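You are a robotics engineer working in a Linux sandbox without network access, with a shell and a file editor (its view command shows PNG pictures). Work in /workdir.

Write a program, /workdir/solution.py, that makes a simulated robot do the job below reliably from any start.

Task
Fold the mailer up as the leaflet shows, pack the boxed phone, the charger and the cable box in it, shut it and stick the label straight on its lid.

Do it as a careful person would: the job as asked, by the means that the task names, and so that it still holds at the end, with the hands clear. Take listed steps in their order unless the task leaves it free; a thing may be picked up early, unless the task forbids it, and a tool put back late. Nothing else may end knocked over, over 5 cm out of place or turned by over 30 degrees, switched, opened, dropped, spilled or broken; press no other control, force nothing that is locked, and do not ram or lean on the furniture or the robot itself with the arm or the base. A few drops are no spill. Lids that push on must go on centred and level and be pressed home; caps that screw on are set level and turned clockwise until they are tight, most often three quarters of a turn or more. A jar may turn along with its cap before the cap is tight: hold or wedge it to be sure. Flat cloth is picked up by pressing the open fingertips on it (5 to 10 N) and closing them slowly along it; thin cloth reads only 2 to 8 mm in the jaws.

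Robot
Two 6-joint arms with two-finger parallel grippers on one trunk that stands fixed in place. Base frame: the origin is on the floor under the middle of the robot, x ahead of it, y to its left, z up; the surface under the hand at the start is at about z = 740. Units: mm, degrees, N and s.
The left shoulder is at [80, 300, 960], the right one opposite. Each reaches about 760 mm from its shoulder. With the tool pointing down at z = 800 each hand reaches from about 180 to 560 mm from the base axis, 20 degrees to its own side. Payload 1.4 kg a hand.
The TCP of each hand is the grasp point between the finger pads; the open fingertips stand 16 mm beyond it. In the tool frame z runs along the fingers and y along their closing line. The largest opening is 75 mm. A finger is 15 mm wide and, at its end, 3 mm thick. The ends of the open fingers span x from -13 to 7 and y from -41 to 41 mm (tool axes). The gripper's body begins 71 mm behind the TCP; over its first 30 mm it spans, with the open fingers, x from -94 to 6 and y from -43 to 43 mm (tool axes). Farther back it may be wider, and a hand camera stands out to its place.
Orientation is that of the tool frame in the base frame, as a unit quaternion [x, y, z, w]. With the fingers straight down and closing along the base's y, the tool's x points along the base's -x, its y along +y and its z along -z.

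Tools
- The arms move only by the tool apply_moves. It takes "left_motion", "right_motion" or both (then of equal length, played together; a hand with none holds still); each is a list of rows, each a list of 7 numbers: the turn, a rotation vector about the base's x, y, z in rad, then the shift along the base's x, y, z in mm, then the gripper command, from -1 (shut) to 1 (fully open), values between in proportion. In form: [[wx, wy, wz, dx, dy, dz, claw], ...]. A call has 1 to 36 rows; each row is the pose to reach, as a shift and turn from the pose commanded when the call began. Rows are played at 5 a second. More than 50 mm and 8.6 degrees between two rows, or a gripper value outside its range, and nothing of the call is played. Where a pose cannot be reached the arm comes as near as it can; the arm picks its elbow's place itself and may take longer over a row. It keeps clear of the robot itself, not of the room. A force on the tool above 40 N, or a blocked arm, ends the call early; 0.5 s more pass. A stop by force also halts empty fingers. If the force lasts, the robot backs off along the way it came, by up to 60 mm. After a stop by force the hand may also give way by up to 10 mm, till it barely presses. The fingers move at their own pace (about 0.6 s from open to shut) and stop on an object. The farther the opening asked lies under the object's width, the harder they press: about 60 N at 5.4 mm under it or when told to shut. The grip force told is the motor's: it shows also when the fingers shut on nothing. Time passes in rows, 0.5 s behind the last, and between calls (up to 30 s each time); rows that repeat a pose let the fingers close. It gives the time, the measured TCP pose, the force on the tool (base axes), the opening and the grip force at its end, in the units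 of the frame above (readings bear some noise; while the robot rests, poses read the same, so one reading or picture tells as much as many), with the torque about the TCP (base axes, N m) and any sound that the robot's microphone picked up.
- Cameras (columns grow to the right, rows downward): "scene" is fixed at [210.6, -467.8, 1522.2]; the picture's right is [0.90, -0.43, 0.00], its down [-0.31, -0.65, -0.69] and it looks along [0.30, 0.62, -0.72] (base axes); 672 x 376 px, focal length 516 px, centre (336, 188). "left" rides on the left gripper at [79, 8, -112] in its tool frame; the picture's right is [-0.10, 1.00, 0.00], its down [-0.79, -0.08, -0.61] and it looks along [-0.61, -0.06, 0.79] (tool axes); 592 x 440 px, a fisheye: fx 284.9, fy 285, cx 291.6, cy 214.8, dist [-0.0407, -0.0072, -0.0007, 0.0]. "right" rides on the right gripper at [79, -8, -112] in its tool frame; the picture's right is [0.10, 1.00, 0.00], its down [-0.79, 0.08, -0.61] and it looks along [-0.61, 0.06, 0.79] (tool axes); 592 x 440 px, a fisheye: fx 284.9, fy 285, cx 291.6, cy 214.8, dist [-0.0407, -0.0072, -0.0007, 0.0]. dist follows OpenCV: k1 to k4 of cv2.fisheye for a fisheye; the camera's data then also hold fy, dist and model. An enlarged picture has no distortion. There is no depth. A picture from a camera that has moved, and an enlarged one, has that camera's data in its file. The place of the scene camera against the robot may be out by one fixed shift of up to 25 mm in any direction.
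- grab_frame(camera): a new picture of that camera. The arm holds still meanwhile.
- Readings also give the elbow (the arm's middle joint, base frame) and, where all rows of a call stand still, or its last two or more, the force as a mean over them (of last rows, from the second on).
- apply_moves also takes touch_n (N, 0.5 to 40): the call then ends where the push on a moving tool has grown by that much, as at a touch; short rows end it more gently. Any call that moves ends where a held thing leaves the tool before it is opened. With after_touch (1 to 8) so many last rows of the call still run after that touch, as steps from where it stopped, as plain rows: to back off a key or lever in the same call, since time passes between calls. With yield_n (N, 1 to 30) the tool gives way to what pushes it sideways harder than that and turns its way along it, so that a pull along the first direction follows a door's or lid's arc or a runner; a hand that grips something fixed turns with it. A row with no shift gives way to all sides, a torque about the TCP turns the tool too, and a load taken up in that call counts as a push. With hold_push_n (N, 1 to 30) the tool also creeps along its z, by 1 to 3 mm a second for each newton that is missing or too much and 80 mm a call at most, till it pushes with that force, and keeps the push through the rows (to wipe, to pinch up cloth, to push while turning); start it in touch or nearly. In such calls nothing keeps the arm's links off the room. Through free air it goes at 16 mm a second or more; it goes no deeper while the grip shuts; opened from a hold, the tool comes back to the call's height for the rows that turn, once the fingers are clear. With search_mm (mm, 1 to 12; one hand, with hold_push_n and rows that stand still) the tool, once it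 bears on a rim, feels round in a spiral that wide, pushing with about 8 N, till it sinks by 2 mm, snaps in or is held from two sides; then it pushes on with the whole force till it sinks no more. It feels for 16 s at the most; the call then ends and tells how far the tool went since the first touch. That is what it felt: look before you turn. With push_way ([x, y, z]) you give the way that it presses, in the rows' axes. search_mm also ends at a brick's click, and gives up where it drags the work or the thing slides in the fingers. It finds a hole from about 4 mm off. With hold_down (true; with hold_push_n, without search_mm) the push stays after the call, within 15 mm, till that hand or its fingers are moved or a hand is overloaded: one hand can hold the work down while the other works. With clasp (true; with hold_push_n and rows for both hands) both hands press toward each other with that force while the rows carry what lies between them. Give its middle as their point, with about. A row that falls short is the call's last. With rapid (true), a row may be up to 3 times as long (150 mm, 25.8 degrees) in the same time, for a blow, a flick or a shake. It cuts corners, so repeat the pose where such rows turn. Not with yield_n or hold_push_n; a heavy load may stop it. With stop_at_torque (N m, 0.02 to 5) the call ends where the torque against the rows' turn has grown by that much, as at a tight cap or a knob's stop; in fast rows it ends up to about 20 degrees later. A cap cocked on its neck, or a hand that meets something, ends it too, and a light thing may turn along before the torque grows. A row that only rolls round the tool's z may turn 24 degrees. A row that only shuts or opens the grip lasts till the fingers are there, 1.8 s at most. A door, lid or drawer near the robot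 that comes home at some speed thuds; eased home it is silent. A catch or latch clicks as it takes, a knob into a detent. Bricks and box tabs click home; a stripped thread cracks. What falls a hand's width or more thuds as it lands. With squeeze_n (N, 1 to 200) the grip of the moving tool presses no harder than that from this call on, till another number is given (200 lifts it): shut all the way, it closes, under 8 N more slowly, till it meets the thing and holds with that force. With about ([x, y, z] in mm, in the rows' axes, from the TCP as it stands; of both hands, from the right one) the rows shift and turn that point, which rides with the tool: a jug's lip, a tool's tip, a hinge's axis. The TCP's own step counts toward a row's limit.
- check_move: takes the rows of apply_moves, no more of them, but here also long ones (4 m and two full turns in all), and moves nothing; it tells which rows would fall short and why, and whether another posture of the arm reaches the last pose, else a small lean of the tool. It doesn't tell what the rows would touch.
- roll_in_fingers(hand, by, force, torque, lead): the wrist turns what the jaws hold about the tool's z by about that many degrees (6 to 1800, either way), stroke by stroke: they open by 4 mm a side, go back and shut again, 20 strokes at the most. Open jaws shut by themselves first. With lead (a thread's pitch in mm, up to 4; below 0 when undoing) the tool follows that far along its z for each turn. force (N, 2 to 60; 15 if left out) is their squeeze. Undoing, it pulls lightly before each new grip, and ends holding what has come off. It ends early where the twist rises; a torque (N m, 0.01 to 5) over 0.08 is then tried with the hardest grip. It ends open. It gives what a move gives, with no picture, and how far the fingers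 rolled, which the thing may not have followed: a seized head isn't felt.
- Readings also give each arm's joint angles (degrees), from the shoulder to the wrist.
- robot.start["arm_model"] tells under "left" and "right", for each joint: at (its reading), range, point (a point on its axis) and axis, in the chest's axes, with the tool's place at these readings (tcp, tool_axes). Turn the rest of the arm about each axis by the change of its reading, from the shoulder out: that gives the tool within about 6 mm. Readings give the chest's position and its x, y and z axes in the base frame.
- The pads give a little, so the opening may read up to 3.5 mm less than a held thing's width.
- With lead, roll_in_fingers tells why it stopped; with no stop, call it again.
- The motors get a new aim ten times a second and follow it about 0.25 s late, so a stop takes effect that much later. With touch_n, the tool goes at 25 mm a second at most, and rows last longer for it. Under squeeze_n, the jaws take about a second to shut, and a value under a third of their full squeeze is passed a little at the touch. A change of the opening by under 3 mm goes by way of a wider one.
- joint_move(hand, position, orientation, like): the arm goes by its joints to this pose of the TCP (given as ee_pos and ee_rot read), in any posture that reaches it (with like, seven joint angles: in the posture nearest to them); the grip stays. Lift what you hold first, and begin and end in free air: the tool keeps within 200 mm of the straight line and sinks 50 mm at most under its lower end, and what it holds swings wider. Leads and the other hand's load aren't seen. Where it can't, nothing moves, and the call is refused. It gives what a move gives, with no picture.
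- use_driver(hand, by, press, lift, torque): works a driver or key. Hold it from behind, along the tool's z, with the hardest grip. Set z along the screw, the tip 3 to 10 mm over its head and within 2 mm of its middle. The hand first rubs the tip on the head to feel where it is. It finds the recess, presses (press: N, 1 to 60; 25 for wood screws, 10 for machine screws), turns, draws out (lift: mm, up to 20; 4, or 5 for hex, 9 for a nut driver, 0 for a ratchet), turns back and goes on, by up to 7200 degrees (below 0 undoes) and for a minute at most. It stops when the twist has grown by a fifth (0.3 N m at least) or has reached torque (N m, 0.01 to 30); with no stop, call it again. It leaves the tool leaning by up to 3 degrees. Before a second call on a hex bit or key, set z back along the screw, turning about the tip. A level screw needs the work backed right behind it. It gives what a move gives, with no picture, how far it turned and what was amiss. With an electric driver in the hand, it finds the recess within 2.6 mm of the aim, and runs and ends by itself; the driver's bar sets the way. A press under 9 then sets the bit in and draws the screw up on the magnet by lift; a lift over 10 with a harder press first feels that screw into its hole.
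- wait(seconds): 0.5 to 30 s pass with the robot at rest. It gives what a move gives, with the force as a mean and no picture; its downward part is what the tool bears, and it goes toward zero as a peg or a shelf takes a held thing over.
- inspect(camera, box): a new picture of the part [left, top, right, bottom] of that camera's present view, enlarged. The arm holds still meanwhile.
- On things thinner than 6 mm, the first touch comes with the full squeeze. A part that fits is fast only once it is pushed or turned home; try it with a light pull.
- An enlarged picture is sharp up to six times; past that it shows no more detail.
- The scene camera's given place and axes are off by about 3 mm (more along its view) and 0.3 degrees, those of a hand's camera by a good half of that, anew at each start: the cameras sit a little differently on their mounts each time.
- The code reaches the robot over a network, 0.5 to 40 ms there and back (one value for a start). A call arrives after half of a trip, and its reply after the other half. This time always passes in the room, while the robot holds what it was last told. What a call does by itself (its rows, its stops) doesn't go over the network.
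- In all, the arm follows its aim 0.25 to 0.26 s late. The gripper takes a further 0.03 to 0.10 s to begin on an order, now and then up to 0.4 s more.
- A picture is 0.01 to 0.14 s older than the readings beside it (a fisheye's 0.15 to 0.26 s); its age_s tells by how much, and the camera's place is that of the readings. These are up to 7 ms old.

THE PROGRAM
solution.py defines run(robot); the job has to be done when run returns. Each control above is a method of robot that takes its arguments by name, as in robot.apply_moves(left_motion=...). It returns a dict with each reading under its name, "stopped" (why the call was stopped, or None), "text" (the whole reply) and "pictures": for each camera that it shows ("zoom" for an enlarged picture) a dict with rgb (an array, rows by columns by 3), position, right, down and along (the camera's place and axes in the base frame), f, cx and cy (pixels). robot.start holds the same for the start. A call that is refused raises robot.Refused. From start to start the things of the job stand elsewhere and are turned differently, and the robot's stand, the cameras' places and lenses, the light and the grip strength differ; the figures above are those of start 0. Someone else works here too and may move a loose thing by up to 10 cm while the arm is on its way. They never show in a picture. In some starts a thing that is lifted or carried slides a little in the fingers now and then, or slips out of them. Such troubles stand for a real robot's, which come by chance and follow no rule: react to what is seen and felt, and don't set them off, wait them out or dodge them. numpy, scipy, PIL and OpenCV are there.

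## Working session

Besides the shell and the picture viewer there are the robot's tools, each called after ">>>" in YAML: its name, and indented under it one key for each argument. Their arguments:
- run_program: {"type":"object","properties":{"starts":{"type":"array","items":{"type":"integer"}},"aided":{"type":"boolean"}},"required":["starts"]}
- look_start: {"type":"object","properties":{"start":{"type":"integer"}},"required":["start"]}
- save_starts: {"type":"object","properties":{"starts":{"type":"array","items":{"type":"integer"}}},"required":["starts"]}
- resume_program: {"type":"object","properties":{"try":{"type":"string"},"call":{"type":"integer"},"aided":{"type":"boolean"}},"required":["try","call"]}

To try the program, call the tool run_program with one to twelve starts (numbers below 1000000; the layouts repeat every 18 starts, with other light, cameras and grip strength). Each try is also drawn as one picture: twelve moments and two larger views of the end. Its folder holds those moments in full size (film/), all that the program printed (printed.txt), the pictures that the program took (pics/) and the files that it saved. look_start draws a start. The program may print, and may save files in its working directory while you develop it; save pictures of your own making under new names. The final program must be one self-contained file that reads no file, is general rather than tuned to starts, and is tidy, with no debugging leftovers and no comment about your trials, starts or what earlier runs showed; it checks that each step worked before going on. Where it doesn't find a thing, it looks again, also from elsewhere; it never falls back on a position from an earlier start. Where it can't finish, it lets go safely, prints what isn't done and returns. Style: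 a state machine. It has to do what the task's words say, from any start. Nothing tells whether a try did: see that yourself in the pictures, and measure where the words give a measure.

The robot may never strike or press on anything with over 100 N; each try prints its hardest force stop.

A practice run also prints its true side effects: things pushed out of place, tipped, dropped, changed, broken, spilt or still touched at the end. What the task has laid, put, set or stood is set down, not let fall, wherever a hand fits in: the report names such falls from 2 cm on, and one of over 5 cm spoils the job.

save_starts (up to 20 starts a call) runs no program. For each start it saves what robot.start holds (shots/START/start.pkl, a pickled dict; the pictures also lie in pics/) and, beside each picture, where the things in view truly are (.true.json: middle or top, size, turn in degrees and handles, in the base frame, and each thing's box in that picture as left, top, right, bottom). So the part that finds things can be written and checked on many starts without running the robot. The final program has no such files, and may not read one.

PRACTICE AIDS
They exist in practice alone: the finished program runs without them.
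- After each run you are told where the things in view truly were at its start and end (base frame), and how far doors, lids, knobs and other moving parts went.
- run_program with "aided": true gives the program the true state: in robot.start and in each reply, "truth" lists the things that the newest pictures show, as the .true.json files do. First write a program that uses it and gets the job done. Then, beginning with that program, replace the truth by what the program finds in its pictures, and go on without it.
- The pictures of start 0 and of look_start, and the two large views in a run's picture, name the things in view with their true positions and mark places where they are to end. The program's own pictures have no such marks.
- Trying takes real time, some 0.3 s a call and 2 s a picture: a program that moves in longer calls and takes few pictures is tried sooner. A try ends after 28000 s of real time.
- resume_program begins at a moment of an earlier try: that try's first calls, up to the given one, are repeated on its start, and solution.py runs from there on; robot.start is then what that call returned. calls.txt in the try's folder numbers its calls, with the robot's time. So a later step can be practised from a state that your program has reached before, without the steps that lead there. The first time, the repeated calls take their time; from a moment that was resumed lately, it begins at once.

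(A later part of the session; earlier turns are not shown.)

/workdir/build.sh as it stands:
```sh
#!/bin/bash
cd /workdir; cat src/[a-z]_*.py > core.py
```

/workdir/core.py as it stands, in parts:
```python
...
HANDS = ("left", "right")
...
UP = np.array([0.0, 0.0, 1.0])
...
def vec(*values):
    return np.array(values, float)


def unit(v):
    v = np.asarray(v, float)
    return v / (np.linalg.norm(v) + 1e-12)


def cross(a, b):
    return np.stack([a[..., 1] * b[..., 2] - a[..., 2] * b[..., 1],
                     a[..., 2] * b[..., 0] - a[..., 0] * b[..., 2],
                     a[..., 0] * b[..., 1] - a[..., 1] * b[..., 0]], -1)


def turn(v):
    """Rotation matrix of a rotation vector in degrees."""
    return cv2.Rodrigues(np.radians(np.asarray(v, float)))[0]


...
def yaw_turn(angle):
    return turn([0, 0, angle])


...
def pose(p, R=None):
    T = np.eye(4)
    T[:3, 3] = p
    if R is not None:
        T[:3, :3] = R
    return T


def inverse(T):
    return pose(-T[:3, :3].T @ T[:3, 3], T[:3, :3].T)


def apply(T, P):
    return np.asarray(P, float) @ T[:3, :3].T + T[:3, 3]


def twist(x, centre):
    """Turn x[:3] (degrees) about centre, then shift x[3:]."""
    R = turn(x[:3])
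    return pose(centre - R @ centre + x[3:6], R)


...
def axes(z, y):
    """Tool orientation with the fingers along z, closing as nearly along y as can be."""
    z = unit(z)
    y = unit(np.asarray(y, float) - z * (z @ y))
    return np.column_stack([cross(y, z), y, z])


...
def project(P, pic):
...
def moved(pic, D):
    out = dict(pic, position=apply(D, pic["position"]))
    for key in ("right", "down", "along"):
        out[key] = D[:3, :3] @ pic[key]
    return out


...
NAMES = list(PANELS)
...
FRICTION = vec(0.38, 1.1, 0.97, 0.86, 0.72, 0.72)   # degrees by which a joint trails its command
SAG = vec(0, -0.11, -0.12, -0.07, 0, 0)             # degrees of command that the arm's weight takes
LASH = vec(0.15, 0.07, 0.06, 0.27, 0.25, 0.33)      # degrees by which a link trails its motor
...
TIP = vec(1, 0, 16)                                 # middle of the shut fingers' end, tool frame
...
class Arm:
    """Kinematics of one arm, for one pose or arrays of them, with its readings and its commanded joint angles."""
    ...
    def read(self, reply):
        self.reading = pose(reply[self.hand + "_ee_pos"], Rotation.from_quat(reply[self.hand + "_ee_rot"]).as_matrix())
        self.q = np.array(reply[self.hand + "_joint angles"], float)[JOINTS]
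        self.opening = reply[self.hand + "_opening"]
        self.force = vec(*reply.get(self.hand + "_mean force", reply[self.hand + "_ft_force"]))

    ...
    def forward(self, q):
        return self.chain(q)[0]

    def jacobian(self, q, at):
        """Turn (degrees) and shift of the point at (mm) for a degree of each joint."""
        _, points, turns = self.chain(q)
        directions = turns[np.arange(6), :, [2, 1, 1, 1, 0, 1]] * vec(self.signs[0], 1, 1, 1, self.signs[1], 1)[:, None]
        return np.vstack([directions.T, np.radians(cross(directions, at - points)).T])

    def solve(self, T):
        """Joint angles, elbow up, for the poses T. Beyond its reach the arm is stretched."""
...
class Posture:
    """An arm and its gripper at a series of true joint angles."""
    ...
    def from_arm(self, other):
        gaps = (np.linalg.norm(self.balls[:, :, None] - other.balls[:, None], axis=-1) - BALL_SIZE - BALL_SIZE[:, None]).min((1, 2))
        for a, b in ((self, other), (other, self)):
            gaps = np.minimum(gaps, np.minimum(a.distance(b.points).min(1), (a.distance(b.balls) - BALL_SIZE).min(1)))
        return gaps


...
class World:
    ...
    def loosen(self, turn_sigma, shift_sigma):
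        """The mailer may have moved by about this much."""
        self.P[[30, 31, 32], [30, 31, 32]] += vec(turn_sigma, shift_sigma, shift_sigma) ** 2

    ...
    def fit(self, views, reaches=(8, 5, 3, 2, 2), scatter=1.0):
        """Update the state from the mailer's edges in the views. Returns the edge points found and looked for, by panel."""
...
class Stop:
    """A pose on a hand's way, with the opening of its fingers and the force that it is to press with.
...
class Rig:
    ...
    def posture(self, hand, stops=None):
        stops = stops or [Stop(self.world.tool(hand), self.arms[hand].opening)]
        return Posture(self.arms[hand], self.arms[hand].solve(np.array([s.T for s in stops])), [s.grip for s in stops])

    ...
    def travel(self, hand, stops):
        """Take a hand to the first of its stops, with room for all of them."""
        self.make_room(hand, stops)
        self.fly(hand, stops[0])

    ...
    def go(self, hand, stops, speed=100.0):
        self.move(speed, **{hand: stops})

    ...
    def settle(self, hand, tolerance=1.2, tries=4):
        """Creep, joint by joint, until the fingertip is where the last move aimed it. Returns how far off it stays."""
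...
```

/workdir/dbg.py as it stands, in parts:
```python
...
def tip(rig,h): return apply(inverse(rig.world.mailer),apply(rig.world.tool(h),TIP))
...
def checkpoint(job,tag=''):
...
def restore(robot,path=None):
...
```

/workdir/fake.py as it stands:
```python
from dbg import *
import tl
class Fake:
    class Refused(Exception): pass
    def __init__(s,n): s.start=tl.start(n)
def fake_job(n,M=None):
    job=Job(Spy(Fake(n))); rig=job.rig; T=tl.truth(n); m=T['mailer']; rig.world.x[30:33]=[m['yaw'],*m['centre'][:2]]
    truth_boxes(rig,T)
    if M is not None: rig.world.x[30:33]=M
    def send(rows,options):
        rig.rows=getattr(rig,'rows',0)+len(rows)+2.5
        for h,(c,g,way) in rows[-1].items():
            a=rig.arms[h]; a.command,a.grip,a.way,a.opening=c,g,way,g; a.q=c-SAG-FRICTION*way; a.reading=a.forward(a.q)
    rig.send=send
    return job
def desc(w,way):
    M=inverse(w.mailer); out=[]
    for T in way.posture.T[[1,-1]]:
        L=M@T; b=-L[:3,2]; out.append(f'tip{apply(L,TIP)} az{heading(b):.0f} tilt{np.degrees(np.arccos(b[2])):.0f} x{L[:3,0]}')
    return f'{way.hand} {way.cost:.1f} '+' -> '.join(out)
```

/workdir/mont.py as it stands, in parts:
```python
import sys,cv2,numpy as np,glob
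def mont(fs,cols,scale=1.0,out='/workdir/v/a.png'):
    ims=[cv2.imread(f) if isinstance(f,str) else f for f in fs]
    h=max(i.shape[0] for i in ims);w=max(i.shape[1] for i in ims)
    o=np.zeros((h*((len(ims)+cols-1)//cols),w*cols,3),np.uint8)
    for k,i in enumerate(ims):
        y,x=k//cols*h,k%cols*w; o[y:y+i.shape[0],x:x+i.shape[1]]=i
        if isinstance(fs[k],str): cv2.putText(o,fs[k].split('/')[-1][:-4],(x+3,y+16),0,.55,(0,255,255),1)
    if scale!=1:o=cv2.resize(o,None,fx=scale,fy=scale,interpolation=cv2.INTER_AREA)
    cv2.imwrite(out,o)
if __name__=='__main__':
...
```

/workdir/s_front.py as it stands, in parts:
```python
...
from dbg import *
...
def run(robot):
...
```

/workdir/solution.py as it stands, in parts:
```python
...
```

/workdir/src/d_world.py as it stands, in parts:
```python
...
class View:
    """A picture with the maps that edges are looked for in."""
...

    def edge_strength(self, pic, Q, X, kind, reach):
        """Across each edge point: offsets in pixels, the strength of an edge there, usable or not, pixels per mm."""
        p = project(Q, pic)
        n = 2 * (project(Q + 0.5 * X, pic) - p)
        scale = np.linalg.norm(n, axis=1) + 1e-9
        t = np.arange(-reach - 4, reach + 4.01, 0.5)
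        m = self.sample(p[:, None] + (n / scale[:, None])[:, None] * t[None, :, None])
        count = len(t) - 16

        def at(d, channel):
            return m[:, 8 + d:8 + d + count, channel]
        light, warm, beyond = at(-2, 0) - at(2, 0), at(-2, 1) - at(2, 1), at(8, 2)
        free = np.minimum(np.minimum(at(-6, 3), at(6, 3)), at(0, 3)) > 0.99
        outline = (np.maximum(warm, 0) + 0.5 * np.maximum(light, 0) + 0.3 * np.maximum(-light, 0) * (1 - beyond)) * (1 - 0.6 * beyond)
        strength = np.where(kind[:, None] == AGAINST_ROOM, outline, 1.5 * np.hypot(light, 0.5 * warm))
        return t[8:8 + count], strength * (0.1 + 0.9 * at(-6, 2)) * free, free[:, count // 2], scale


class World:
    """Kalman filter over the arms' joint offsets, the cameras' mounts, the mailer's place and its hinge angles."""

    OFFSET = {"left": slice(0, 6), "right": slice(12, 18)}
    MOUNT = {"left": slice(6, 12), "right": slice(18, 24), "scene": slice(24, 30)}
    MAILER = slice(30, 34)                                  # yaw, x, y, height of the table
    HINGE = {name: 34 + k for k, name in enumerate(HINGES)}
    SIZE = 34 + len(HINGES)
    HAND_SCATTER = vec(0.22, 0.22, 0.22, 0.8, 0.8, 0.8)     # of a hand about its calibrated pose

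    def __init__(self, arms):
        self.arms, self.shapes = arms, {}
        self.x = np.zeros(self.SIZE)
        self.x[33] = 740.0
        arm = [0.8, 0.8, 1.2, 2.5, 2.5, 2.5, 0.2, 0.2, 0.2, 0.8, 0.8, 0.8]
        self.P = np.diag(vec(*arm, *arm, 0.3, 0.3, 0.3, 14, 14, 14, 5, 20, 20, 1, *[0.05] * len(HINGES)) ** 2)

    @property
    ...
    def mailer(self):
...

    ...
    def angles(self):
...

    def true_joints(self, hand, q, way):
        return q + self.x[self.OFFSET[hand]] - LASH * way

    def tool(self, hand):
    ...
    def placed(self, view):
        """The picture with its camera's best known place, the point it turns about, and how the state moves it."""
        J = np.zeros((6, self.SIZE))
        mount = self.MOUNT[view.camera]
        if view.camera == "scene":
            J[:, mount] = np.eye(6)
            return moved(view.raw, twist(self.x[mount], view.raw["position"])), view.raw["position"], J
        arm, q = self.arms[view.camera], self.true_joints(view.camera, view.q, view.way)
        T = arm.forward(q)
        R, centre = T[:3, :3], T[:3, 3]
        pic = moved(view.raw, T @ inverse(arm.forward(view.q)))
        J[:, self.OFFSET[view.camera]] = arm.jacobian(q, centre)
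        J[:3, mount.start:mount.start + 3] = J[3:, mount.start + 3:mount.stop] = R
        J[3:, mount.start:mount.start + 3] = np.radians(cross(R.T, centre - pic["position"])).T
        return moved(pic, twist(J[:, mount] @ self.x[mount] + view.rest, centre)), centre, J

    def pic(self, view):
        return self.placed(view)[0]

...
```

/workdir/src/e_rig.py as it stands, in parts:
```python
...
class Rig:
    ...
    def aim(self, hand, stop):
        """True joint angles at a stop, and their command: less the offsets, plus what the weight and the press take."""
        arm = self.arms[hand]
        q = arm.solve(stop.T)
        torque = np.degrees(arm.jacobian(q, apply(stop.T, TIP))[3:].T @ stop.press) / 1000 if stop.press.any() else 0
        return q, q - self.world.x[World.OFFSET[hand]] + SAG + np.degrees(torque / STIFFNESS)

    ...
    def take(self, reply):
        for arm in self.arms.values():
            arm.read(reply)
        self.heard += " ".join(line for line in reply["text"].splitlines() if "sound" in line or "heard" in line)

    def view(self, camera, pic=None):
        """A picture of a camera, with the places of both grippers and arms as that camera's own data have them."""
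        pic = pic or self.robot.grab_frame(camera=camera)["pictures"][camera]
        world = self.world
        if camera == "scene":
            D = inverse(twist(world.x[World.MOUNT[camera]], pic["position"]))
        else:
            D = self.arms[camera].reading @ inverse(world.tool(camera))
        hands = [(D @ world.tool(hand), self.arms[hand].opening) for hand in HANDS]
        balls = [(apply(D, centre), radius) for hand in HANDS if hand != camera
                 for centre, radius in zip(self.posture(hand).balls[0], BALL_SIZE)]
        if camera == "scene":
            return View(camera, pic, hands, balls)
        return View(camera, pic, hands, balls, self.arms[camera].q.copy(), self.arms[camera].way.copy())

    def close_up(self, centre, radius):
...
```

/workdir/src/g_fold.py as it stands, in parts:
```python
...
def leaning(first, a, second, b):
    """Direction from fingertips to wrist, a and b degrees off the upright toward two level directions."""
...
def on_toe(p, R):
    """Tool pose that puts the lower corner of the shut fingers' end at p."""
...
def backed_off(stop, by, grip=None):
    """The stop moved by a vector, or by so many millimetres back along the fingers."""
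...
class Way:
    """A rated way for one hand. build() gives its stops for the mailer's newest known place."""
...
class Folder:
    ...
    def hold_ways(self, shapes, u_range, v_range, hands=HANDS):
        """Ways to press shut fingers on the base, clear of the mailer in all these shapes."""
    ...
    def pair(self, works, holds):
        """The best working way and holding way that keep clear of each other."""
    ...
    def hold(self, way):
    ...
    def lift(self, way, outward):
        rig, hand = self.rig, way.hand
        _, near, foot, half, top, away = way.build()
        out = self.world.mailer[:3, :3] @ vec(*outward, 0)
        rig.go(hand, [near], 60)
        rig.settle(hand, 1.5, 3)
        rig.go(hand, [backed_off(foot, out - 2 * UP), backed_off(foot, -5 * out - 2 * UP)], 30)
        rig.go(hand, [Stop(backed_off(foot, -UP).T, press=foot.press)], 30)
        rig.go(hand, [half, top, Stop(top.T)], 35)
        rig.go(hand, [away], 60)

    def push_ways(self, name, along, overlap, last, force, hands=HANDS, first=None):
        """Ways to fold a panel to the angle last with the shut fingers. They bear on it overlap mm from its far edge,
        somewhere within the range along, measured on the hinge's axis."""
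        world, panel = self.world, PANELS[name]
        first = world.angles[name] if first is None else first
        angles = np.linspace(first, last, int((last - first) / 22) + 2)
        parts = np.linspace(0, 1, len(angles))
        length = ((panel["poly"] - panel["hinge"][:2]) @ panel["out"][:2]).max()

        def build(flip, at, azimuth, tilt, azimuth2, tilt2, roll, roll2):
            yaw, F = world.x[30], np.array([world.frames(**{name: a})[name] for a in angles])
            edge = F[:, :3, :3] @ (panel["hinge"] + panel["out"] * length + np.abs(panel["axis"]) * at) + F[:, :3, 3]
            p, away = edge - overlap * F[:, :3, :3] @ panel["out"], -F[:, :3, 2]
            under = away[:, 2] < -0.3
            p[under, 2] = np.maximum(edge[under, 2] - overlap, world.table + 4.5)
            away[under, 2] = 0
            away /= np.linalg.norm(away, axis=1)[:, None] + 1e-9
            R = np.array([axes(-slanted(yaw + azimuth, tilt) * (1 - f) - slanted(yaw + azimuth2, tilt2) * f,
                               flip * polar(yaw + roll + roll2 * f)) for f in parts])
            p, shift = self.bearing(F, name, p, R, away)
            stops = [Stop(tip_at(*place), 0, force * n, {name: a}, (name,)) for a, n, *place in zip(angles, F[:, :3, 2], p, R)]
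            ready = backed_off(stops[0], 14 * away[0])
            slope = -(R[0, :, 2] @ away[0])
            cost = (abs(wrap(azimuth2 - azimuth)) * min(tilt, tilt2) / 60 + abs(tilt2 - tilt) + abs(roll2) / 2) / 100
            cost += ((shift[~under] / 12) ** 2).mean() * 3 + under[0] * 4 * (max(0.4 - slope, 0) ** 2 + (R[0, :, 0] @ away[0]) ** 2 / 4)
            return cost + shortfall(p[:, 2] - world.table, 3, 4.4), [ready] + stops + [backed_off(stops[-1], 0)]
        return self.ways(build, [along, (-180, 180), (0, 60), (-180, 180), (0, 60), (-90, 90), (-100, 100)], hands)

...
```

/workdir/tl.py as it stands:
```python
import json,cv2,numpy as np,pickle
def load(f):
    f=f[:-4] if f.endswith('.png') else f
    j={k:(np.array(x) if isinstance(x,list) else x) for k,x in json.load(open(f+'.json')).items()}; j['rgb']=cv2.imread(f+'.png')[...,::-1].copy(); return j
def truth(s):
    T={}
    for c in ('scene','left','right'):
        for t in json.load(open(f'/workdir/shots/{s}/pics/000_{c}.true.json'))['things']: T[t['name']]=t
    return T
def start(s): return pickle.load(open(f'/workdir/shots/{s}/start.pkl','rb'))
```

View /workdir/v/a.png

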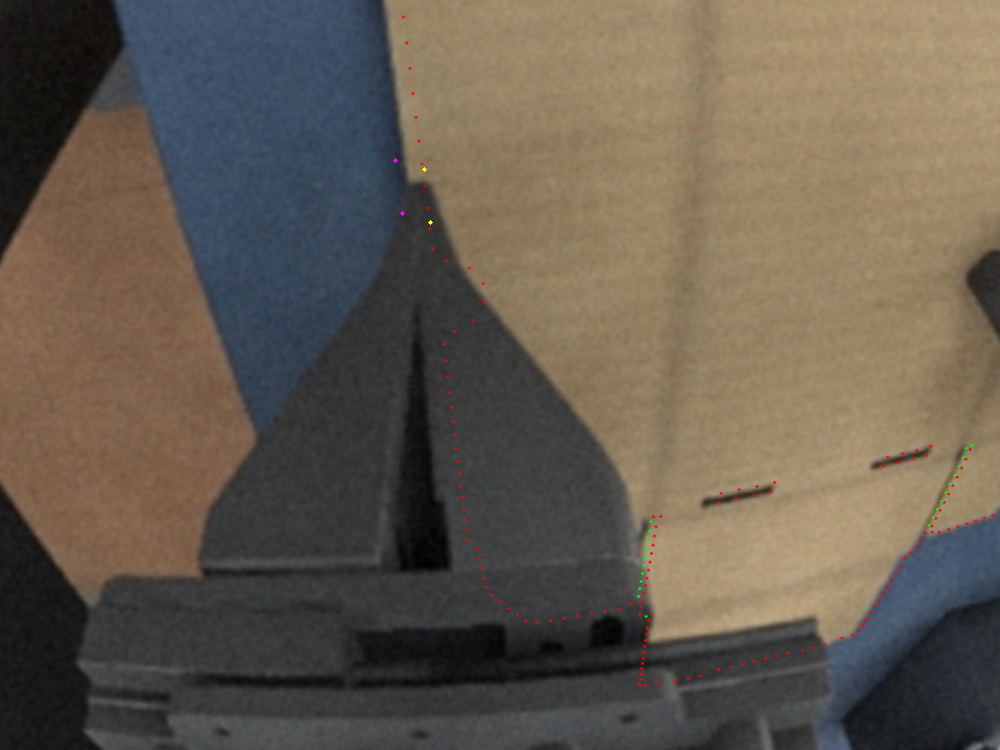

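```bash
cd /workdir && python - <<'E'
s=open('src/d_world.py').read()
s=s.replace('''    """Kalman filter over the arms' joint offsets, the cameras' mounts, the mailer's place and its hinge angles."""
''','''    """Kalman filter over the arms' joint offsets (a lasting part and one that changes with the posture),
    the scene camera's mount, the mailer's place and its hinge angles."""
''')
s=s.replace('''    MOUNT = {"left": slice(6, 12), "right": slice(18, 24), "scene": slice(24, 30)}
''','''    LOCAL = {"left": slice(6, 12), "right": slice(18, 24)}
    SCENE = slice(24, 30)
''')
s=s.replace('''    HAND_SCATTER = vec(0.22, 0.22, 0.22, 0.8, 0.8, 0.8)     # of a hand about its calibrated pose
''','''    LOCAL_SIGMA = vec(0.15, 0.17, 0.22, 0.4, 0.4, 0.4)
    HAND_SCATTER = vec(0.1, 0.1, 0.1, 0.3, 0.3, 0.3)        # of a hand's camera about its calibrated pose
''')
s=s.replace('''        arm = [0.8, 0.8, 1.2, 2.5, 2.5, 2.5, 0.2, 0.2, 0.2, 0.8, 0.8, 0.8]
''','''        self.tip_marks = {hand: [] for hand in HANDS}       # shifts of a hand's camera on its mount, one a picture
        arm = [0.8, 0.8, 1.2, 2.5, 2.5, 2.5, *self.LOCAL_SIGMA]
''')
s=s.replace('''    def true_joints(self, hand, q, way):
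        return q + self.x[self.OFFSET[hand]] - LASH * way
''','''    def offset(self, hand):
        return self.x[self.OFFSET[hand]] + self.x[self.LOCAL[hand]]

    def drift(self, hand, degrees):
        """An arm's joints have moved so far: what was known of its local offsets fades."""
        local, kept = self.LOCAL[hand], np.exp(-degrees / 70 - 0.03)
        self.x[local] *= kept
        self.P[local, :] *= kept
        self.P[:, local] *= kept
        self.P[local, local] += np.diag((1 - kept ** 2) * self.LOCAL_SIGMA ** 2)

    def true_joints(self, hand, q, way):
        return q + self.offset(hand) - LASH * way
''')
s=s.replace('''        mount = self.MOUNT[view.camera]
        if view.camera == "scene":
            J[:, mount] = np.eye(6)
            return moved(view.raw, twist(self.x[mount], view.raw["position"])), view.raw["position"], J
''','''        if view.camera == "scene":
            J[:, self.SCENE] = np.eye(6)
            return moved(view.raw, twist(self.x[self.SCENE], view.raw["position"])), view.raw["position"], J
''')
i=s.index('        R, centre = T[:3, :3], T[:3, 3]'); j=s.index('    def pic(self')
s=s[:i]+'''        mount = np.median(self.tip_marks[view.camera] or [np.zeros(3)], 0)
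        J[:, self.OFFSET[view.camera]] = J[:, self.LOCAL[view.camera]] = arm.jacobian(q, T[:3, 3])
        return moved(view.raw, twist(view.rest, T[:3, 3]) @ T @ pose(mount) @ inverse(arm.forward(view.q))), T[:3, 3], J

'''+s[j:]
s=s.replace('''    def edge_strength(''','''    def tip_mark(self, T):
        """How far, in the frame T of its shut gripper, the camera sits from its given place, by the fingertip's outline."""
        depth = np.arange(2, 22, 1.5)
        sides = [np.column_stack([np.full(len(depth), 6.5), s * (1.5 + 0.115 * depth), 16 - depth]) for s in (1, -1)]
        end = np.array([(6.5, y, 14.4) for y in (-0.6, -0.3, 0, 0.3, 0.6)])
        outward = np.concatenate([np.tile((0, s, 0), (len(depth), 1)) for s in (1, -1)] + [np.tile((0.5, 0, 0.9), (5, 1))])
        camera = apply(inverse(T), self.raw["position"])
        up = unit(cross(vec(0, 1, 0), TIP - camera))
        shifts = np.array([(0, y, 0) + up * h for y in np.arange(-4, 4.1, 0.2) for h in np.arange(-4, 4.1, 0.25)])
        colours = []
        for s in (1, -1):
            P = np.concatenate([*sides, end]) + 0.8 * s * outward - shifts[:, None]
            px = project(apply(T, P.reshape(-1, 3)), self.raw).astype(np.float32).reshape(len(shifts), -1, 2)
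            colours.append(cv2.remap(self.colour, px[..., 0], px[..., 1], cv2.INTER_LINEAR))
        body = project(apply(T, [(6.5, y, -14) for y in (-3, 3)]), self.raw).astype(int)
        grey = self.colour[body[:, 1], body[:, 0]].mean(0)
        contrast = np.linalg.norm(colours[0] - grey, axis=-1) - np.linalg.norm(colours[1] - grey, axis=-1)
        score = contrast[:, :-5].mean(1) + 0.5 * contrast[:, -5:].mean(1)
        return shifts[np.argmax(score)] if contrast[np.argmax(score), -5:].mean() > 30 else None

    def edge_strength(''')
open('src/d_world.py','w').write(s)
s=open('src/e_rig.py').read()
s=s.replace('self.world.x[World.OFFSET[hand]]','self.world.offset(hand)').replace('world.x[World.MOUNT[camera]]','world.x[World.SCENE]')
s=s.replace('''        for arm in self.arms.values():
            arm.read(reply)
''','''        for hand, arm in self.arms.items():
            before = arm.q
            arm.read(reply)
            if np.abs(arm.q - before).max() > 0.25:
                self.world.drift(hand, np.linalg.norm(arm.q - before))
''')
s=s.replace('''        return View(camera, pic, hands, balls, self.arms[camera].q.copy(), self.arms[camera].way.copy())
''','''        arm = self.arms[camera]
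        view = View(camera, pic, hands, balls, arm.q.copy(), arm.way.copy())
        if arm.opening < 0.4 and camera not in self.busy and len(world.tip_marks[camera]) < 9:
            world.tip_marks[camera] += [mark for mark in [view.tip_mark(arm.reading)] if mark is not None]
        return view
''')
open('src/e_rig.py','w').write(s)
E
./build.sh; cat > t2.py <<'E'
from fake import *
import tl
job=fake_job(10); rig=job.rig
ims=[]
for run in ('016_start10','016_start13','005_start7','005_start15'):
  for h in HANDS:
    out=[]
    for f in sorted(glob.glob(f'runs/{run}/pics/*{h}.png'))[1:7]:
        p=tl.load(f)
        # tool pose from the camera's own data and its mount at the start
        s=tl.start(int(run.split('start')[1])); p0=s['pictures'][h]; a=Arm(s,h)
        C=lambda p: pose(p['position'],np.column_stack([p['right'],p['down'],p['along']]))
        T=C(p)@inverse(C(p0))@a.reading
        v=View(h,p,[],[]); m=v.tip_mark(T); out.append(m)
        if m is not None and len(out)==2:
            im=cv2.resize(p['rgb'][150:230,250:330,::-1],None,fx=4,fy=4,interpolation=cv2.INTER_CUBIC)
            for q in project(apply(T,np.array([(6.5,0,14.4),(6.5,0,16),(6.5,3.8,-4),(6.5,-3.8,-4)])-m),p): cv2.circle(im,tuple(int(x) for x in (q-[250,150]+.5)*4),2,(0,255,255),-1)
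            ims.append(im)
    print(run,h,*out)
from mont import mont; mont(ims,4)
E
python t2.py
```

```text
016_start10 left [0.2 1.6 0.1] [0.  1.6 0. ] [0.  1.6 0. ] [0.6 0.4 0.4] [0.  1.8 0. ] None
016_start10 right [-0.2  0.8 -0.1] [-0.2  0.8 -0.1] [-0.2  0.8 -0.1]
016_start13 left [0.4 1.2 0.3] [0.4 1.2 0.3] [0.4 1.4 0.3] [0.4 1.  0.3] [0.2 1.6 0.1] [0.4 1.6 0.3]
016_start13 right [1.7 0.  1. ] [1.7 0.  1. ] [1.9 0.  1.2]
005_start7 left None None [ 3.2 -3.6  2. ] [ 0.  -0.8  0. ] None None
005_start7 right [3.4 4.  2.1] [-0.4 -0.6 -0.3] None [ 3.4 -4.   2.1] [-0.4 -0.6 -0.3] [-0.4 -0.6 -0.3]
005_start15 left [-0.9  1.6 -0.5] [ 2.8 -0.6  1.7] [-0.9  1.6 -0.5] None None None
005_start15 right [0.9 2.8 0.5] [0.2 1.2 0.1] None None [0.2 1.2 0.1] [0.2 1.2 0.1]
```

View /workdir/v/a.png

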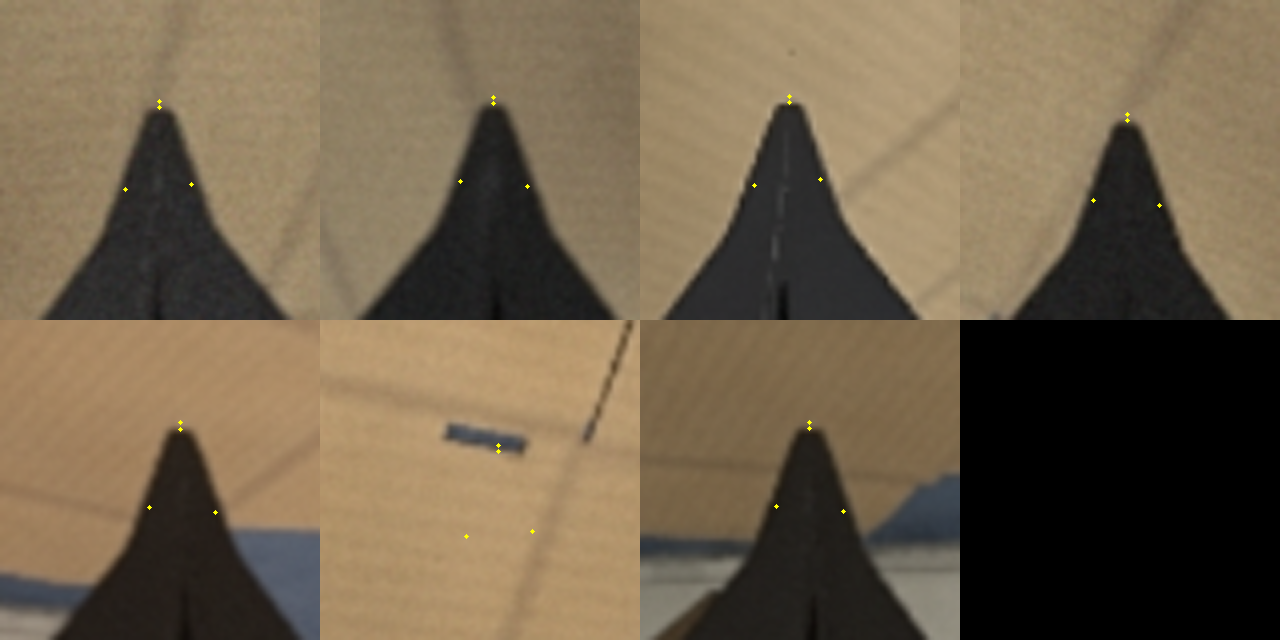

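```bash
cd /workdir && python - <<'E'
s=open('src/d_world.py').read()
s=s.replace('1.5 + 0.115 * depth','1.7 + 0.155 * depth')
open('src/d_world.py','w').write(s)
s=open('src/g_fold.py').read()
i=s.index('        rig.go(hand, [near], 60)'); j=s.index('    def push_ways')
s=s[:i]+'''        rig.go(hand, [near], 60)
        rig.settle(hand, 1.2, 3)
        down, low = -4 * UP, backed_off(foot, -UP).T
        rig.go(hand, [backed_off(near, -6 * UP), Stop(backed_off(near, -6 * UP).T, press=down)], 30)
        rig.go(hand, [Stop(low, press=foot.press + down), Stop(low, press=foot.press)], 30)
        caught = (apply(self.world.tool(hand), TIP) - apply(low, TIP)) @ out > -7
        print("caught", (apply(self.world.tool(hand), TIP) - apply(low, TIP)) @ self.world.mailer[:3, :3])
        rig.go(hand, [half, top, Stop(top.T)] if caught else [Stop(rig.world.tool(hand) ), Stop(half.T)], 35)
        rig.go(hand, [away], 60)
        return caught

'''+s[j:]
open('src/g_fold.py','w').write(s)
E
./build.sh; cp s_front.py solution.py
```

```text
(no output)
```

>>> run_program:
  starts: [10]
  aided: true

```text
start 10: the program ran to its end; ended at 51 s after 42 calls; force stops 0; side effects: wm box is still touched; picture: runs/025_start10/film.png
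truly, at the start (base frame, mm): mailer middle [359.0, -2.0, 741.0], turned -91.0 degrees; boxed phone middle [293.0, 288.0, 750.0], turned -84.0 degrees; mailer inside top [363.0, -2.0, 743.0], turned -91.0 degrees; charger middle [450.0, 286.0, 753.0], turned 91.0 degrees; cable box middle [505.0, 185.0, 749.0], turned 11.0 degrees; label middle [465.0, -295.0, 815.0], turned -103.0 degrees; mailer right outer wall middle [357.0, -128.0, 741.0], turned to -0.0 degrees (shut 90.0, open 0.0); mailer left inner wall middle [363.0, 190.0, 741.0], turned to 0.0 degrees (shut 90.0, open 0.0); mailer right front ear middle [272.0, -118.0, 741.0], turned to -0.0 degrees (shut 90.0, open 0.0); mailer right wall top middle [357.0, -160.0, 741.0], turned to 0.0 degrees (shut 90.0, open 0.0); mailer left wall top middle [362.0, 157.0, 741.0], turned to 0.0 degrees (shut 90.0, open 0.0); mailer front wall middle [273.0, 0.0, 741.0], turned to 0.0 degrees (shut 90.0, open 0.0); mailer right inner wall middle [356.0, -193.0, 741.0], turned to 0.0 degrees (shut 90.0, open 0.0); mailer left outer wall middle [362.0, 124.0, 741.0], turned to -0.0 degrees (shut 90.0, open 0.0); mailer left front ear middle [276.0, 118.0, 741.0], turned to -0.0 degrees (shut 90.0, open 0.0); mailer right back ear middle [443.0, -121.0, 741.0], turned to 0.0 degrees (shut 90.0, open 0.0)
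truly, at the end (base frame, mm): mailer middle [363.0, -1.0, 741.0], turned -93.0 degrees; boxed phone middle [293.0, 288.0, 750.0], turned -84.0 degrees; mailer inside top [367.0, -1.0, 743.0], turned -93.0 degrees; charger middle [450.0, 286.0, 753.0], turned 91.0 degrees; cable box middle [505.0, 185.0, 749.0], turned 11.0 degrees; label middle [465.0, -295.0, 815.0], turned -103.0 degrees; mailer front wall middle [277.0, 4.0, 742.0], turned to 0.2 degrees (shut 90.0, open 0.0); mailer back wall middle [450.0, -5.0, 742.0], turned to 0.0 degrees (shut 90.0, open 0.0); mailer right outer wall middle [357.0, -127.0, 741.0], turned to 0.0 degrees (shut 90.0, open 0.0); mailer left front ear middle [284.0, 122.0, 742.0], turned to -0.0 degrees (shut 90.0, open 0.0); mailer right back ear middle [443.0, -123.0, 742.0], turned to 0.0 degrees (shut 90.0, open 0.0); mailer right wall top middle [355.0, -160.0, 742.0], turned to -0.0 degrees (shut 90.0, open 0.0); mailer right front ear middle [272.0, -115.0, 742.0], turned to 0.0 degrees (shut 90.0, open 0.0); mailer right inner wall middle [354.0, -192.0, 742.0], turned to -0.0 degrees (shut 90.0, open 0.0); mailer lid middle [535.0, -10.0, 742.0], turned to -0.0 degrees (shut 90.0, open 0.0); mailer left outer wall middle [370.0, 125.0, 741.0], turned to 0.0 degrees (shut 90.0, open 0.0)
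truly, parts that move: mailer right outer wall turns from 90 (shut) to 0 (open) degrees: -0 at the start, -0 to -0 on the way, 0 at the end; mailer left inner wall turns from 90 (shut) to 0 (open) degrees: 0 at the start, 0 to 0 on the way, 0 at the end; mailer right front ear turns from 90 (shut) to 0 (open) degrees: -0 at the start, -0 to -0 on the way, 0 at the end; mailer right wall top turns from 90 (shut) to 0 (open) degrees: 0 at the start, 0 to 0 on the way, -0 at the end; mailer left wall top turns from 90 (shut) to 0 (open) degrees: 0 at the start, 0 to 0 on the way, 0 at the end; mailer front wall turns from 90 (shut) to 0 (open) degrees: 0 at the start, 0 to 0.5 on the way, 0.2 at the end; mailer right inner wall turns from 90 (shut) to 0 (open) degrees: 0 at the start, 0 to 0 on the way, -0 at the end; mailer left outer wall turns from 90 (shut) to 0 (open) degrees: -0 at the start, -0 to -0 on the way, 0 at the end
cal 578 593 [-91.4 359.8  -5.4 738.9] [359, -2, 741, -91, 0]
== CK cal call 10 t=10 cpu=2
left 0.0 tip[ -51.8 -121.3    3.8] az-45 tilt5 x[-1.  -0.   0.1] -> tip[ -51.8 -124.5   36.6] az-45 tilt5 x[-1.  -0.   0.1]
right 0.5 tip[35.3 10.5  2.6] az49 tilt18 x[ 0.9 -0.3 -0.1] -> tip[35.3 10.5  2.6] az49 tilt18 x[ 0.9 -0.3 -0.1]
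caught [2.7 0.9 2.7]
lifted #24 true:  [360, -1, 741, -91, 0] L[ -50.5 -125.5   35.6] R[35.  10.8  0.9]
caught [1.4 0.9 3.2]
lifted #33 true:  [363, -1, 741, -93, 0] L[ -52.2 -125.2   34.7] R[34.8 12.   0.7]
caught [0.2 2.8 3.2]
lifted #42 true:  [363, -1, 741, -93, 0] L[ -51.3 -124.8   35.5] R[34.7 12.4  0.6]
```

```bash
cd /workdir && cat > solution.py <<'E'
import sys; sys.path.insert(0,'/workdir')
from dbg import *
from fake import desc
def run(robot):
    job,resumed=restore(robot); rig=job.rig; w=rig.world; f=job.folder; robot=rig.robot
    h='left'; A=rig.arms[h]; f.HOLD_FORCE=18
    H=f.hold_ways([{}],(-20,0),(15,35),('right',))
    def st(t): print(t,robot.fresh.get('mailer front wall',{}).get('now'),tip(rig,h),A.force@w.mailer[:3,:3],robot.mailer())
    M=w.mailer; out=M[:3,:3]@vec(0,-1,0)
    def S(v,z,fo=0,fz=0): return Stop(on_toe(apply(w.mailer,(-40,-116.3-2-v,z-1.5)),R),press=-fo*out-fz*UP)
    R=axes(-leaning(out,0,-M[:3,0],20),out); R=R if R[:,0]@M[:3,0]>0 else R@yaw_turn(180)
    R0=R; wk=Way(h,lambda:[S(0,0,8),S(0,30,8)],rig.posture(h,[S(0,0),S(0,30)]),0)
    c,_,b=f.pair([wk],H); print(c,desc(w,b)); f.hold(b)
    for F,a in ((5,12),(5,25),(8,12)):
        R=turn(cross(UP,out)*a)@R0
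        rig.travel(h,[S(6,18)]); w.loosen(1,3); w.fit([rig.view(h)]); print(F,a)
        rig.go(h,[S(3,5)],60); rig.settle(h,1.5,3)
        rig.go(h,[S(3,-1),S(3,-1,0,4)],30); st('down')
        rig.go(h,[S(0,-1,F,4)],30); st('pushed')
        for z in (-1,2,5,8,12,17,30):
            rig.go(h,[S(-(59-np.sqrt(59**2-z*z)),z,F)],30); st(z)
        rig.go(h,[Stop(rig.goal[h].T),S(15,35)],60); st('away')
        if robot.fresh['mailer front wall']['now']>3: break
    checkpoint(job,'lifted')
E
sed -i '/print("caught"/d' src/g_fold.py; ./build.sh
```

```text
(no output)
```

>>> resume_program:
  try: "025_start10"
  call: 10
  aided: true

```text
start 10: the program crashed; ended at 17 s after 3 calls; force stops 0; side effects: wm box is still touched; picture: runs/026_start10/film.png
truly, at the start (base frame, mm): mailer middle [359.0, -2.0, 741.0], turned -91.0 degrees; boxed phone middle [293.0, 288.0, 750.0], turned -84.0 degrees; mailer inside top [363.0, -2.0, 743.0], turned -91.0 degrees; charger middle [450.0, 286.0, 753.0], turned 91.0 degrees; cable box middle [505.0, 185.0, 749.0], turned 11.0 degrees; label middle [465.0, -295.0, 815.0], turned -103.0 degrees; mailer right outer wall middle [357.0, -128.0, 741.0], turned to -0.0 degrees (shut 90.0, open 0.0); mailer left inner wall middle [363.0, 190.0, 741.0], turned to 0.0 degrees (shut 90.0, open 0.0); mailer right front ear middle [272.0, -118.0, 741.0], turned to -0.0 degrees (shut 90.0, open 0.0); mailer right wall top middle [357.0, -160.0, 741.0], turned to 0.0 degrees (shut 90.0, open 0.0); mailer left wall top middle [362.0, 157.0, 741.0], turned to 0.0 degrees (shut 90.0, open 0.0); mailer front wall middle [273.0, 0.0, 741.0], turned to 0.0 degrees (shut 90.0, open 0.0); mailer right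 inner wall middle [356.0, -193.0, 741.0], turned to 0.0 degrees (shut 90.0, open 0.0); mailer left outer wall middle [362.0, 124.0, 741.0], turned to -0.0 degrees (shut 90.0, open 0.0); mailer left front ear middle [276.0, 118.0, 741.0], turned to -0.0 degrees (shut 90.0, open 0.0); mailer right back ear middle [443.0, -121.0, 741.0], turned to 0.0 degrees (shut 90.0, open 0.0)
truly, at the end (base frame, mm): mailer middle [359.0, -2.0, 741.0], turned -91.0 degrees; boxed phone middle [293.0, 288.0, 750.0], turned -84.0 degrees; mailer inside top [363.0, -2.0, 743.0], turned -91.0 degrees; charger middle [450.0, 286.0, 753.0], turned 91.0 degrees; cable box middle [505.0, 185.0, 749.0], turned 11.0 degrees; label middle [465.0, -295.0, 815.0], turned -103.0 degrees; mailer back wall middle [447.0, -3.0, 741.0], turned to 0.0 degrees (shut 90.0, open 0.0); mailer front wall middle [273.0, 0.0, 741.0], turned to 0.0 degrees (shut 90.0, open 0.0); mailer left outer wall middle [362.0, 124.0, 741.0], turned to 0.0 degrees (shut 90.0, open 0.0); mailer left back ear middle [447.0, 115.0, 741.0], turned to 0.0 degrees (shut 90.0, open 0.0); mailer right outer wall middle [357.0, -128.0, 741.0], turned to 0.0 degrees (shut 90.0, open 0.0); mailer left wall top middle [362.0, 157.0, 742.0], turned to -0.0 degrees (shut 90.0, open 0.0); mailer right back ear middle [443.0, -121.0, 741.0], turned to 0.0 degrees (shut 90.0, open 0.0); mailer left front ear middle [276.0, 118.0, 741.0], turned to 0.0 degrees (shut 90.0, open 0.0); mailer lid middle [532.0, -5.0, 742.0], turned to -0.0 degrees (shut 90.0, open 0.0); mailer right front ear middle [272.0, -118.0, 742.0], turned to 0.0 degrees (shut 90.0, open 0.0)
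truly, parts that move: mailer right outer wall turns from 90 (shut) to 0 (open) degrees: -0 at the start, -0 to -0 on the way, 0 at the end; mailer left inner wall turns from 90 (shut) to 0 (open) degrees: 0 at the start, 0 to 0 on the way, 0 at the end; mailer right front ear turns from 90 (shut) to 0 (open) degrees: -0 at the start, -0 to -0 on the way, 0 at the end; mailer right wall top turns from 90 (shut) to 0 (open) degrees: 0 at the start, 0 to 0 on the way, 0 at the end; mailer left wall top turns from 90 (shut) to 0 (open) degrees: 0 at the start, 0 to 0 on the way, -0 at the end; mailer front wall turns from 90 (shut) to 0 (open) degrees: 0 at the start, 0 to 0 on the way, 0 at the end; mailer right inner wall turns from 90 (shut) to 0 (open) degrees: 0 at the start, 0 to 0 on the way, 0 at the end; mailer left outer wall turns from 90 (shut) to 0 (open) degrees: -0 at the start, -0 to -0 on the way, 0 at the end
0.32805533925374475 right 0.1 tip[-16.6  15.2   1.8] az49 tilt10 x[ 0.8 -0.6 -0. ] -> tip[-16.6  15.2   1.8] az49 tilt10 x[ 0.8 -0.6 -0. ]
Traceback (most recent call last):
  File "solution.py", line 16, in run
    rig.travel(h,[S(6,18)]); w.loosen(1,3); w.fit([rig.view(h)]); print(F,a)
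    ~~~~~~~~~~^^^^^^^^^^^^^
  File "/workdir/core.py", line 909, in travel
    self.fly(hand, stops[0])
    ~~~~~~~~^^^^^^^^^^^^^^^^
  File "/workdir/core.py", line 944, in fly
    self.follow({hand: [Stop(T, stop.grip) for T in arm.forward(q)]})
    ~~~~~~~~~~~^^^^^^^^^^^^^^^^^^^^^^^^^^^^^^^^^^^^^^^^^^^^^^^^^^^^^^
  File "/workdir/core.py", line 988, in follow
    plans = {hand: self.commands(hand, rows[hand]) for hand in rows}
                   ~~~~~~~~~~~~~^^^^^^^^^^^^^^^^^^
  File "/workdir/core.py", line 973, in commands
    raise Trouble(f"the {hand} arm cannot reach {row.T[:3, 3].round()}")
core.Trouble: the left arm cannot reach [252.  48. 778.]
```

```bash
cd /workdir && cat > dry.py <<'E'
"""dry run of solution.py from a checkpoint, kinematics only:  python dry.py RUN CALL"""
import sys,re,collections
from fake import *
import dbg
run,call=sys.argv[1],int(sys.argv[2])
t=float([l for l in open(f'runs/{run}/calls.txt') if l.split()[0]==str(call)][0].split()[1])
mt=os.path.getmtime(f'runs/{run}/calls.txt')
fs=[f for f in glob.glob('ck/*.pkl') if abs(float(os.path.basename(f).split('_')[0])-t)<0.3 and os.path.getmtime(f)<mt+5]
path=max(fs,key=os.path.getmtime)
class R:
    Refused=Exception; start={'clock':1}
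    def __getattr__(s,k): return lambda **kw: {'text':'','stopped':None}
real=dbg.restore
def restore(robot):
    job,_=real(R(),path); rig=job.rig
    def send(rows,options):
        for h,(c,g,way) in rows[-1].items():
            a=rig.arms[h]; a.command,a.grip,a.way,a.opening=c,g,way,g
            a.q=(a.solve(rig.goal[h].T)-rig.world.offset(h)+LASH*way) if rig.goal[h] else c-SAG-FRICTION*way; a.reading=a.forward(a.q)
        g=Posture(rig.arms['left'],rig.arms['left'].command,0).from_arm(Posture(rig.arms['right'],rig.arms['right'].command,0))[0]
        if g<10: print('   dry: arms',g)
    rig.send=send; rig.take=lambda r:None; rig.view=lambda *a,**k:None; rig.close_up=rig.view; rig.settle=lambda *a,**k:0
    rig.world.fit=lambda *a,**k:(np.ones(len(NAMES))*20,np.ones(len(NAMES))*20)
    rig.robot.fresh=collections.defaultdict(lambda:{'now':0},rig.robot.truth); rig.robot.note=lambda r:None
    return job,True
dbg.restore=restore; dbg.checkpoint=lambda *a:None; dbg.report=lambda job,tag,*a,**k:(print(tag),collections.defaultdict(lambda:20))[1]
import runpy; runpy.run_path('solution.py')['run'](None); print('dry ok',time.process_time())
E
sed -i 's/R=R if R\[:,0\]@M\[:3,0\]>0 else/R=R if R[:,0]@M[:3,0]<0 else/; s/-M\[:3,0\],20)/-M[:3,0],8)/' solution.py; python dry.py 025_start10 10 | tail -5
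```

```text
Traceback (most recent call last):
  File "/workdir/dry.py", line 9, in <module>
    path=max(fs,key=os.path.getmtime)
ValueError: max() iterable argument is empty
```

```bash
cd /workdir && ls -l --time-style=full-iso ck runs/025_start10/calls.txt | tail -12; sed -n 10p runs/025_start10/calls.txt; sed -i 's/-t)<0.3 and/-t)<1.2 and/' dry.py;  python dry.py 025_start10 10 | tail -5
```

```text
-rw-r--r-- 1 agent agent  874 1970-01-01 00:00:00.000000000 +0000 runs/025_start10/calls.txt

ck:
total 6720
-rw-r--r-- 1 agent agent 865064 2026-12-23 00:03:33.728524205 +0000 11.00_524.80_2.60_846.60_522.70_-175.40_842.50.pkl
-rw-r--r-- 1 agent agent 795289 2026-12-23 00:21:59.601241015 +0000 23.30_240.80_40.60_776.40_391.40_-7.90_759.00.pkl
-rw-r--r-- 1 agent agent 974452 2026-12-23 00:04:25.732526105 +0000 46.10_240.70_83.60_795.10_405.00_-13.10_803.50.pkl
-rw-r--r-- 1 agent agent 974165 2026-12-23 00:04:41.644526687 +0000 46.40_389.20_40.40_792.00_471.20_-114.60_778.00.pkl
-rw-r--r-- 1 agent agent 795335 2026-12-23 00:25:19.672127850 +0000 52.00_229.60_42.70_791.90_391.50_-8.10_759.00.pkl
-rw-r--r-- 1 agent agent 794796 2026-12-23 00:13:39.326717054 +0000 9.60_428.90_90.00_845.10_426.30_-83.00_852.60.pkl
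-rw-r--r-- 1 agent agent 795169 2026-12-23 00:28:29.680839254 +0000 9.70_421.50_88.00_839.00_423.00_-82.40_849.50.pkl
-rw-r--r-- 1 agent agent 865170 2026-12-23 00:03:28.084523998 +0000 9.80_427.60_88.60_844.30_426.90_-82.70_852.40.pkl
10 9.7 s waitTraceback (most recent call last):
  File "/workdir/dry.py", line 9, in <module>
    path=max(fs,key=os.path.getmtime)
ValueError: max() iterable argument is empty
```

```bash
cd /workdir && sed -i "s#mt=os.path.getmtime(f'runs/{run}/calls.txt')#mt=1e12#; s/-t)<1.2 and/-t)<0.06 and/" dry.py; rm ck/11.00* ck/23.30* ck/46* ck/52* ck/9.60* ck/9.80*;  python dry.py 025_start10 10 | tail -5
```

```text
12 0.0 [ -35.  -117.2   11.5] [-2.4 -6.1  0.6] [359, -2, 741, -91, 0]
17 0.0 [ -35.  -115.9   16.5] [-2.4 -6.1  0.6] [359, -2, 741, -91, 0]
30 0.0 [ -35.  -110.2   29.5] [-2.4 -6.1  0.6] [359, -2, 741, -91, 0]
away 0.0 [ -35.  -133.4   34.5] [-2.4 -6.1  0.6] [359, -2, 741, -91, 0]
dry ok 1.470664428
```

>>> resume_program:
  try: "025_start10"
  call: 10
  aided: true

```text
start 10: the program crashed; ended at 24 s after 4 calls; force stops 0; side effects: wm box is still touched; picture: runs/027_start10/film.png
truly, at the start (base frame, mm): mailer middle [359.0, -2.0, 741.0], turned -91.0 degrees; boxed phone middle [293.0, 288.0, 750.0], turned -84.0 degrees; mailer inside top [363.0, -2.0, 743.0], turned -91.0 degrees; charger middle [450.0, 286.0, 753.0], turned 91.0 degrees; cable box middle [505.0, 185.0, 749.0], turned 11.0 degrees; label middle [465.0, -295.0, 815.0], turned -103.0 degrees; mailer right outer wall middle [357.0, -128.0, 741.0], turned to -0.0 degrees (shut 90.0, open 0.0); mailer left inner wall middle [363.0, 190.0, 741.0], turned to 0.0 degrees (shut 90.0, open 0.0); mailer right front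 ear middle [272.0, -118.0, 741.0], turned to -0.0 degrees (shut 90.0, open 0.0); mailer right wall top middle [357.0, -160.0, 741.0], turned to 0.0 degrees (shut 90.0, open 0.0); mailer left wall top middle [362.0, 157.0, 741.0], turned to 0.0 degrees (shut 90.0, open 0.0); mailer front wall middle [273.0, 0.0, 741.0], turned to 0.0 degrees (shut 90.0, open 0.0); mailer right inner wall middle [356.0, -193.0, 741.0], turned to 0.0 degrees (shut 90.0, open 0.0); mailer left outer wall middle [362.0, 124.0, 741.0], turned to -0.0 degrees (shut 90.0, open 0.0); mailer left front ear middle [276.0, 118.0, 741.0], turned to -0.0 degrees (shut 90.0, open 0.0); mailer right back ear middle [443.0, -121.0, 741.0], turned to 0.0 degrees (shut 90.0, open 0.0)
truly, at the end (base frame, mm): mailer middle [359.0, -2.0, 741.0], turned -91.0 degrees; mailer inside top [363.0, -2.0, 743.0], turned -91.0 degrees; charger middle [450.0, 286.0, 753.0], turned 91.0 degrees; cable box middle [505.0, 185.0, 749.0], turned 11.0 degrees; label middle [465.0, -295.0, 815.0], turned -103.0 degrees; mailer back wall middle [447.0, -3.0, 741.0], turned to 0.0 degrees (shut 90.0, open 0.0); mailer left outer wall middle [362.0, 124.0, 741.0], turned to 0.0 degrees (shut 90.0, open 0.0); mailer front wall middle [273.0, 0.0, 741.0], turned to 0.0 degrees (shut 90.0, open 0.0); mailer left back ear middle [447.0, 115.0, 741.0], turned to 0.0 degrees (shut 90.0, open 0.0); mailer left wall top middle [362.0, 157.0, 742.0], turned to -0.0 degrees (shut 90.0, open 0.0); mailer right outer wall middle [357.0, -127.0, 741.0], turned to 0.0 degrees (shut 90.0, open 0.0); mailer left front ear middle [276.0, 118.0, 741.0], turned to 0.0 degrees (shut 90.0, open 0.0); mailer right back ear middle [443.0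, -121.0, 741.0], turned to 0.0 degrees (shut 90.0, open 0.0); mailer lid middle [532.0, -5.0, 742.0], turned to -0.0 degrees (shut 90.0, open 0.0); mailer right front ear middle [272.0, -118.0, 742.0], turned to 0.0 degrees (shut 90.0, open 0.0); mailer left lid wing middle [535.0, 102.0, 742.0], turned to 0.0 degrees (shut 90.0, open 0.0)
truly, parts that move: mailer right outer wall turns from 90 (shut) to 0 (open) degrees: -0 at the start, -0 to -0 on the way, 0 at the end; mailer left inner wall turns from 90 (shut) to 0 (open) degrees: 0 at the start, 0 to 0 on the way, 0 at the end; mailer right front ear turns from 90 (shut) to 0 (open) degrees: -0 at the start, -0 to -0 on the way, 0 at the end; mailer right wall top turns from 90 (shut) to 0 (open) degrees: 0 at the start, 0 to 0 on the way, 0 at the end; mailer left wall top turns from 90 (shut) to 0 (open) degrees: 0 at the start, 0 to 0 on the way, -0 at the end; mailer front wall turns from 90 (shut) to 0 (open) degrees: 0 at the start, 0 to 0 on the way, 0 at the end; mailer right inner wall turns from 90 (shut) to 0 (open) degrees: 0 at the start, 0 to 0 on the way, 0 at the end; mailer left outer wall turns from 90 (shut) to 0 (open) degrees: -0 at the start, -0 to -0 on the way, 0 at the end
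3.61535200421499 right 0.4 tip[-24.3  15.5   3.2] az41 tilt18 x[-0.9 -0.4  0.3] -> tip[-24.3  15.5   3.2] az41 tilt18 x[-0.9 -0.4  0.3]
TEXT 14 ['left hand out of reach, approached as far as the arm can: row 23 (row 23: the arm would meet the other arm; short by 14.0 mm and 3.0 degrees)']
Traceback (most recent call last):
  File "solution.py", line 16, in run
    rig.travel(h,[S(6,18)]); w.loosen(1,3); w.fit([rig.view(h)]); print(F,a)
    ~~~~~~~~~~^^^^^^^^^^^^^
  File "/workdir/core.py", line 909, in travel
    self.fly(hand, stops[0])
    ~~~~~~~~^^^^^^^^^^^^^^^^
  File "/workdir/core.py", line 944, in fly
    self.follow({hand: [Stop(T, stop.grip) for T in arm.forward(q)]})
    ~~~~~~~~~~~^^^^^^^^^^^^^^^^^^^^^^^^^^^^^^^^^^^^^^^^^^^^^^^^^^^^^^
  File "/workdir/core.py", line 991, in follow
    self.play(plans, hold)
    ~~~~~~~~~^^^^^^^^^^^^^
  File "/workdir/core.py", line 1030, in play
    self.send(rows[first:first + 36], options)
    ~~~~~~~~~^^^^^^^^^^^^^^^^^^^^^^^^^^^^^^^^^
  File "/workdir/core.py", line 1051, in send
    raise Trouble(f"the move was stopped: {reply['stopped'] or 'out of reach'}")
core.Trouble: the move was stopped: out of reach
```

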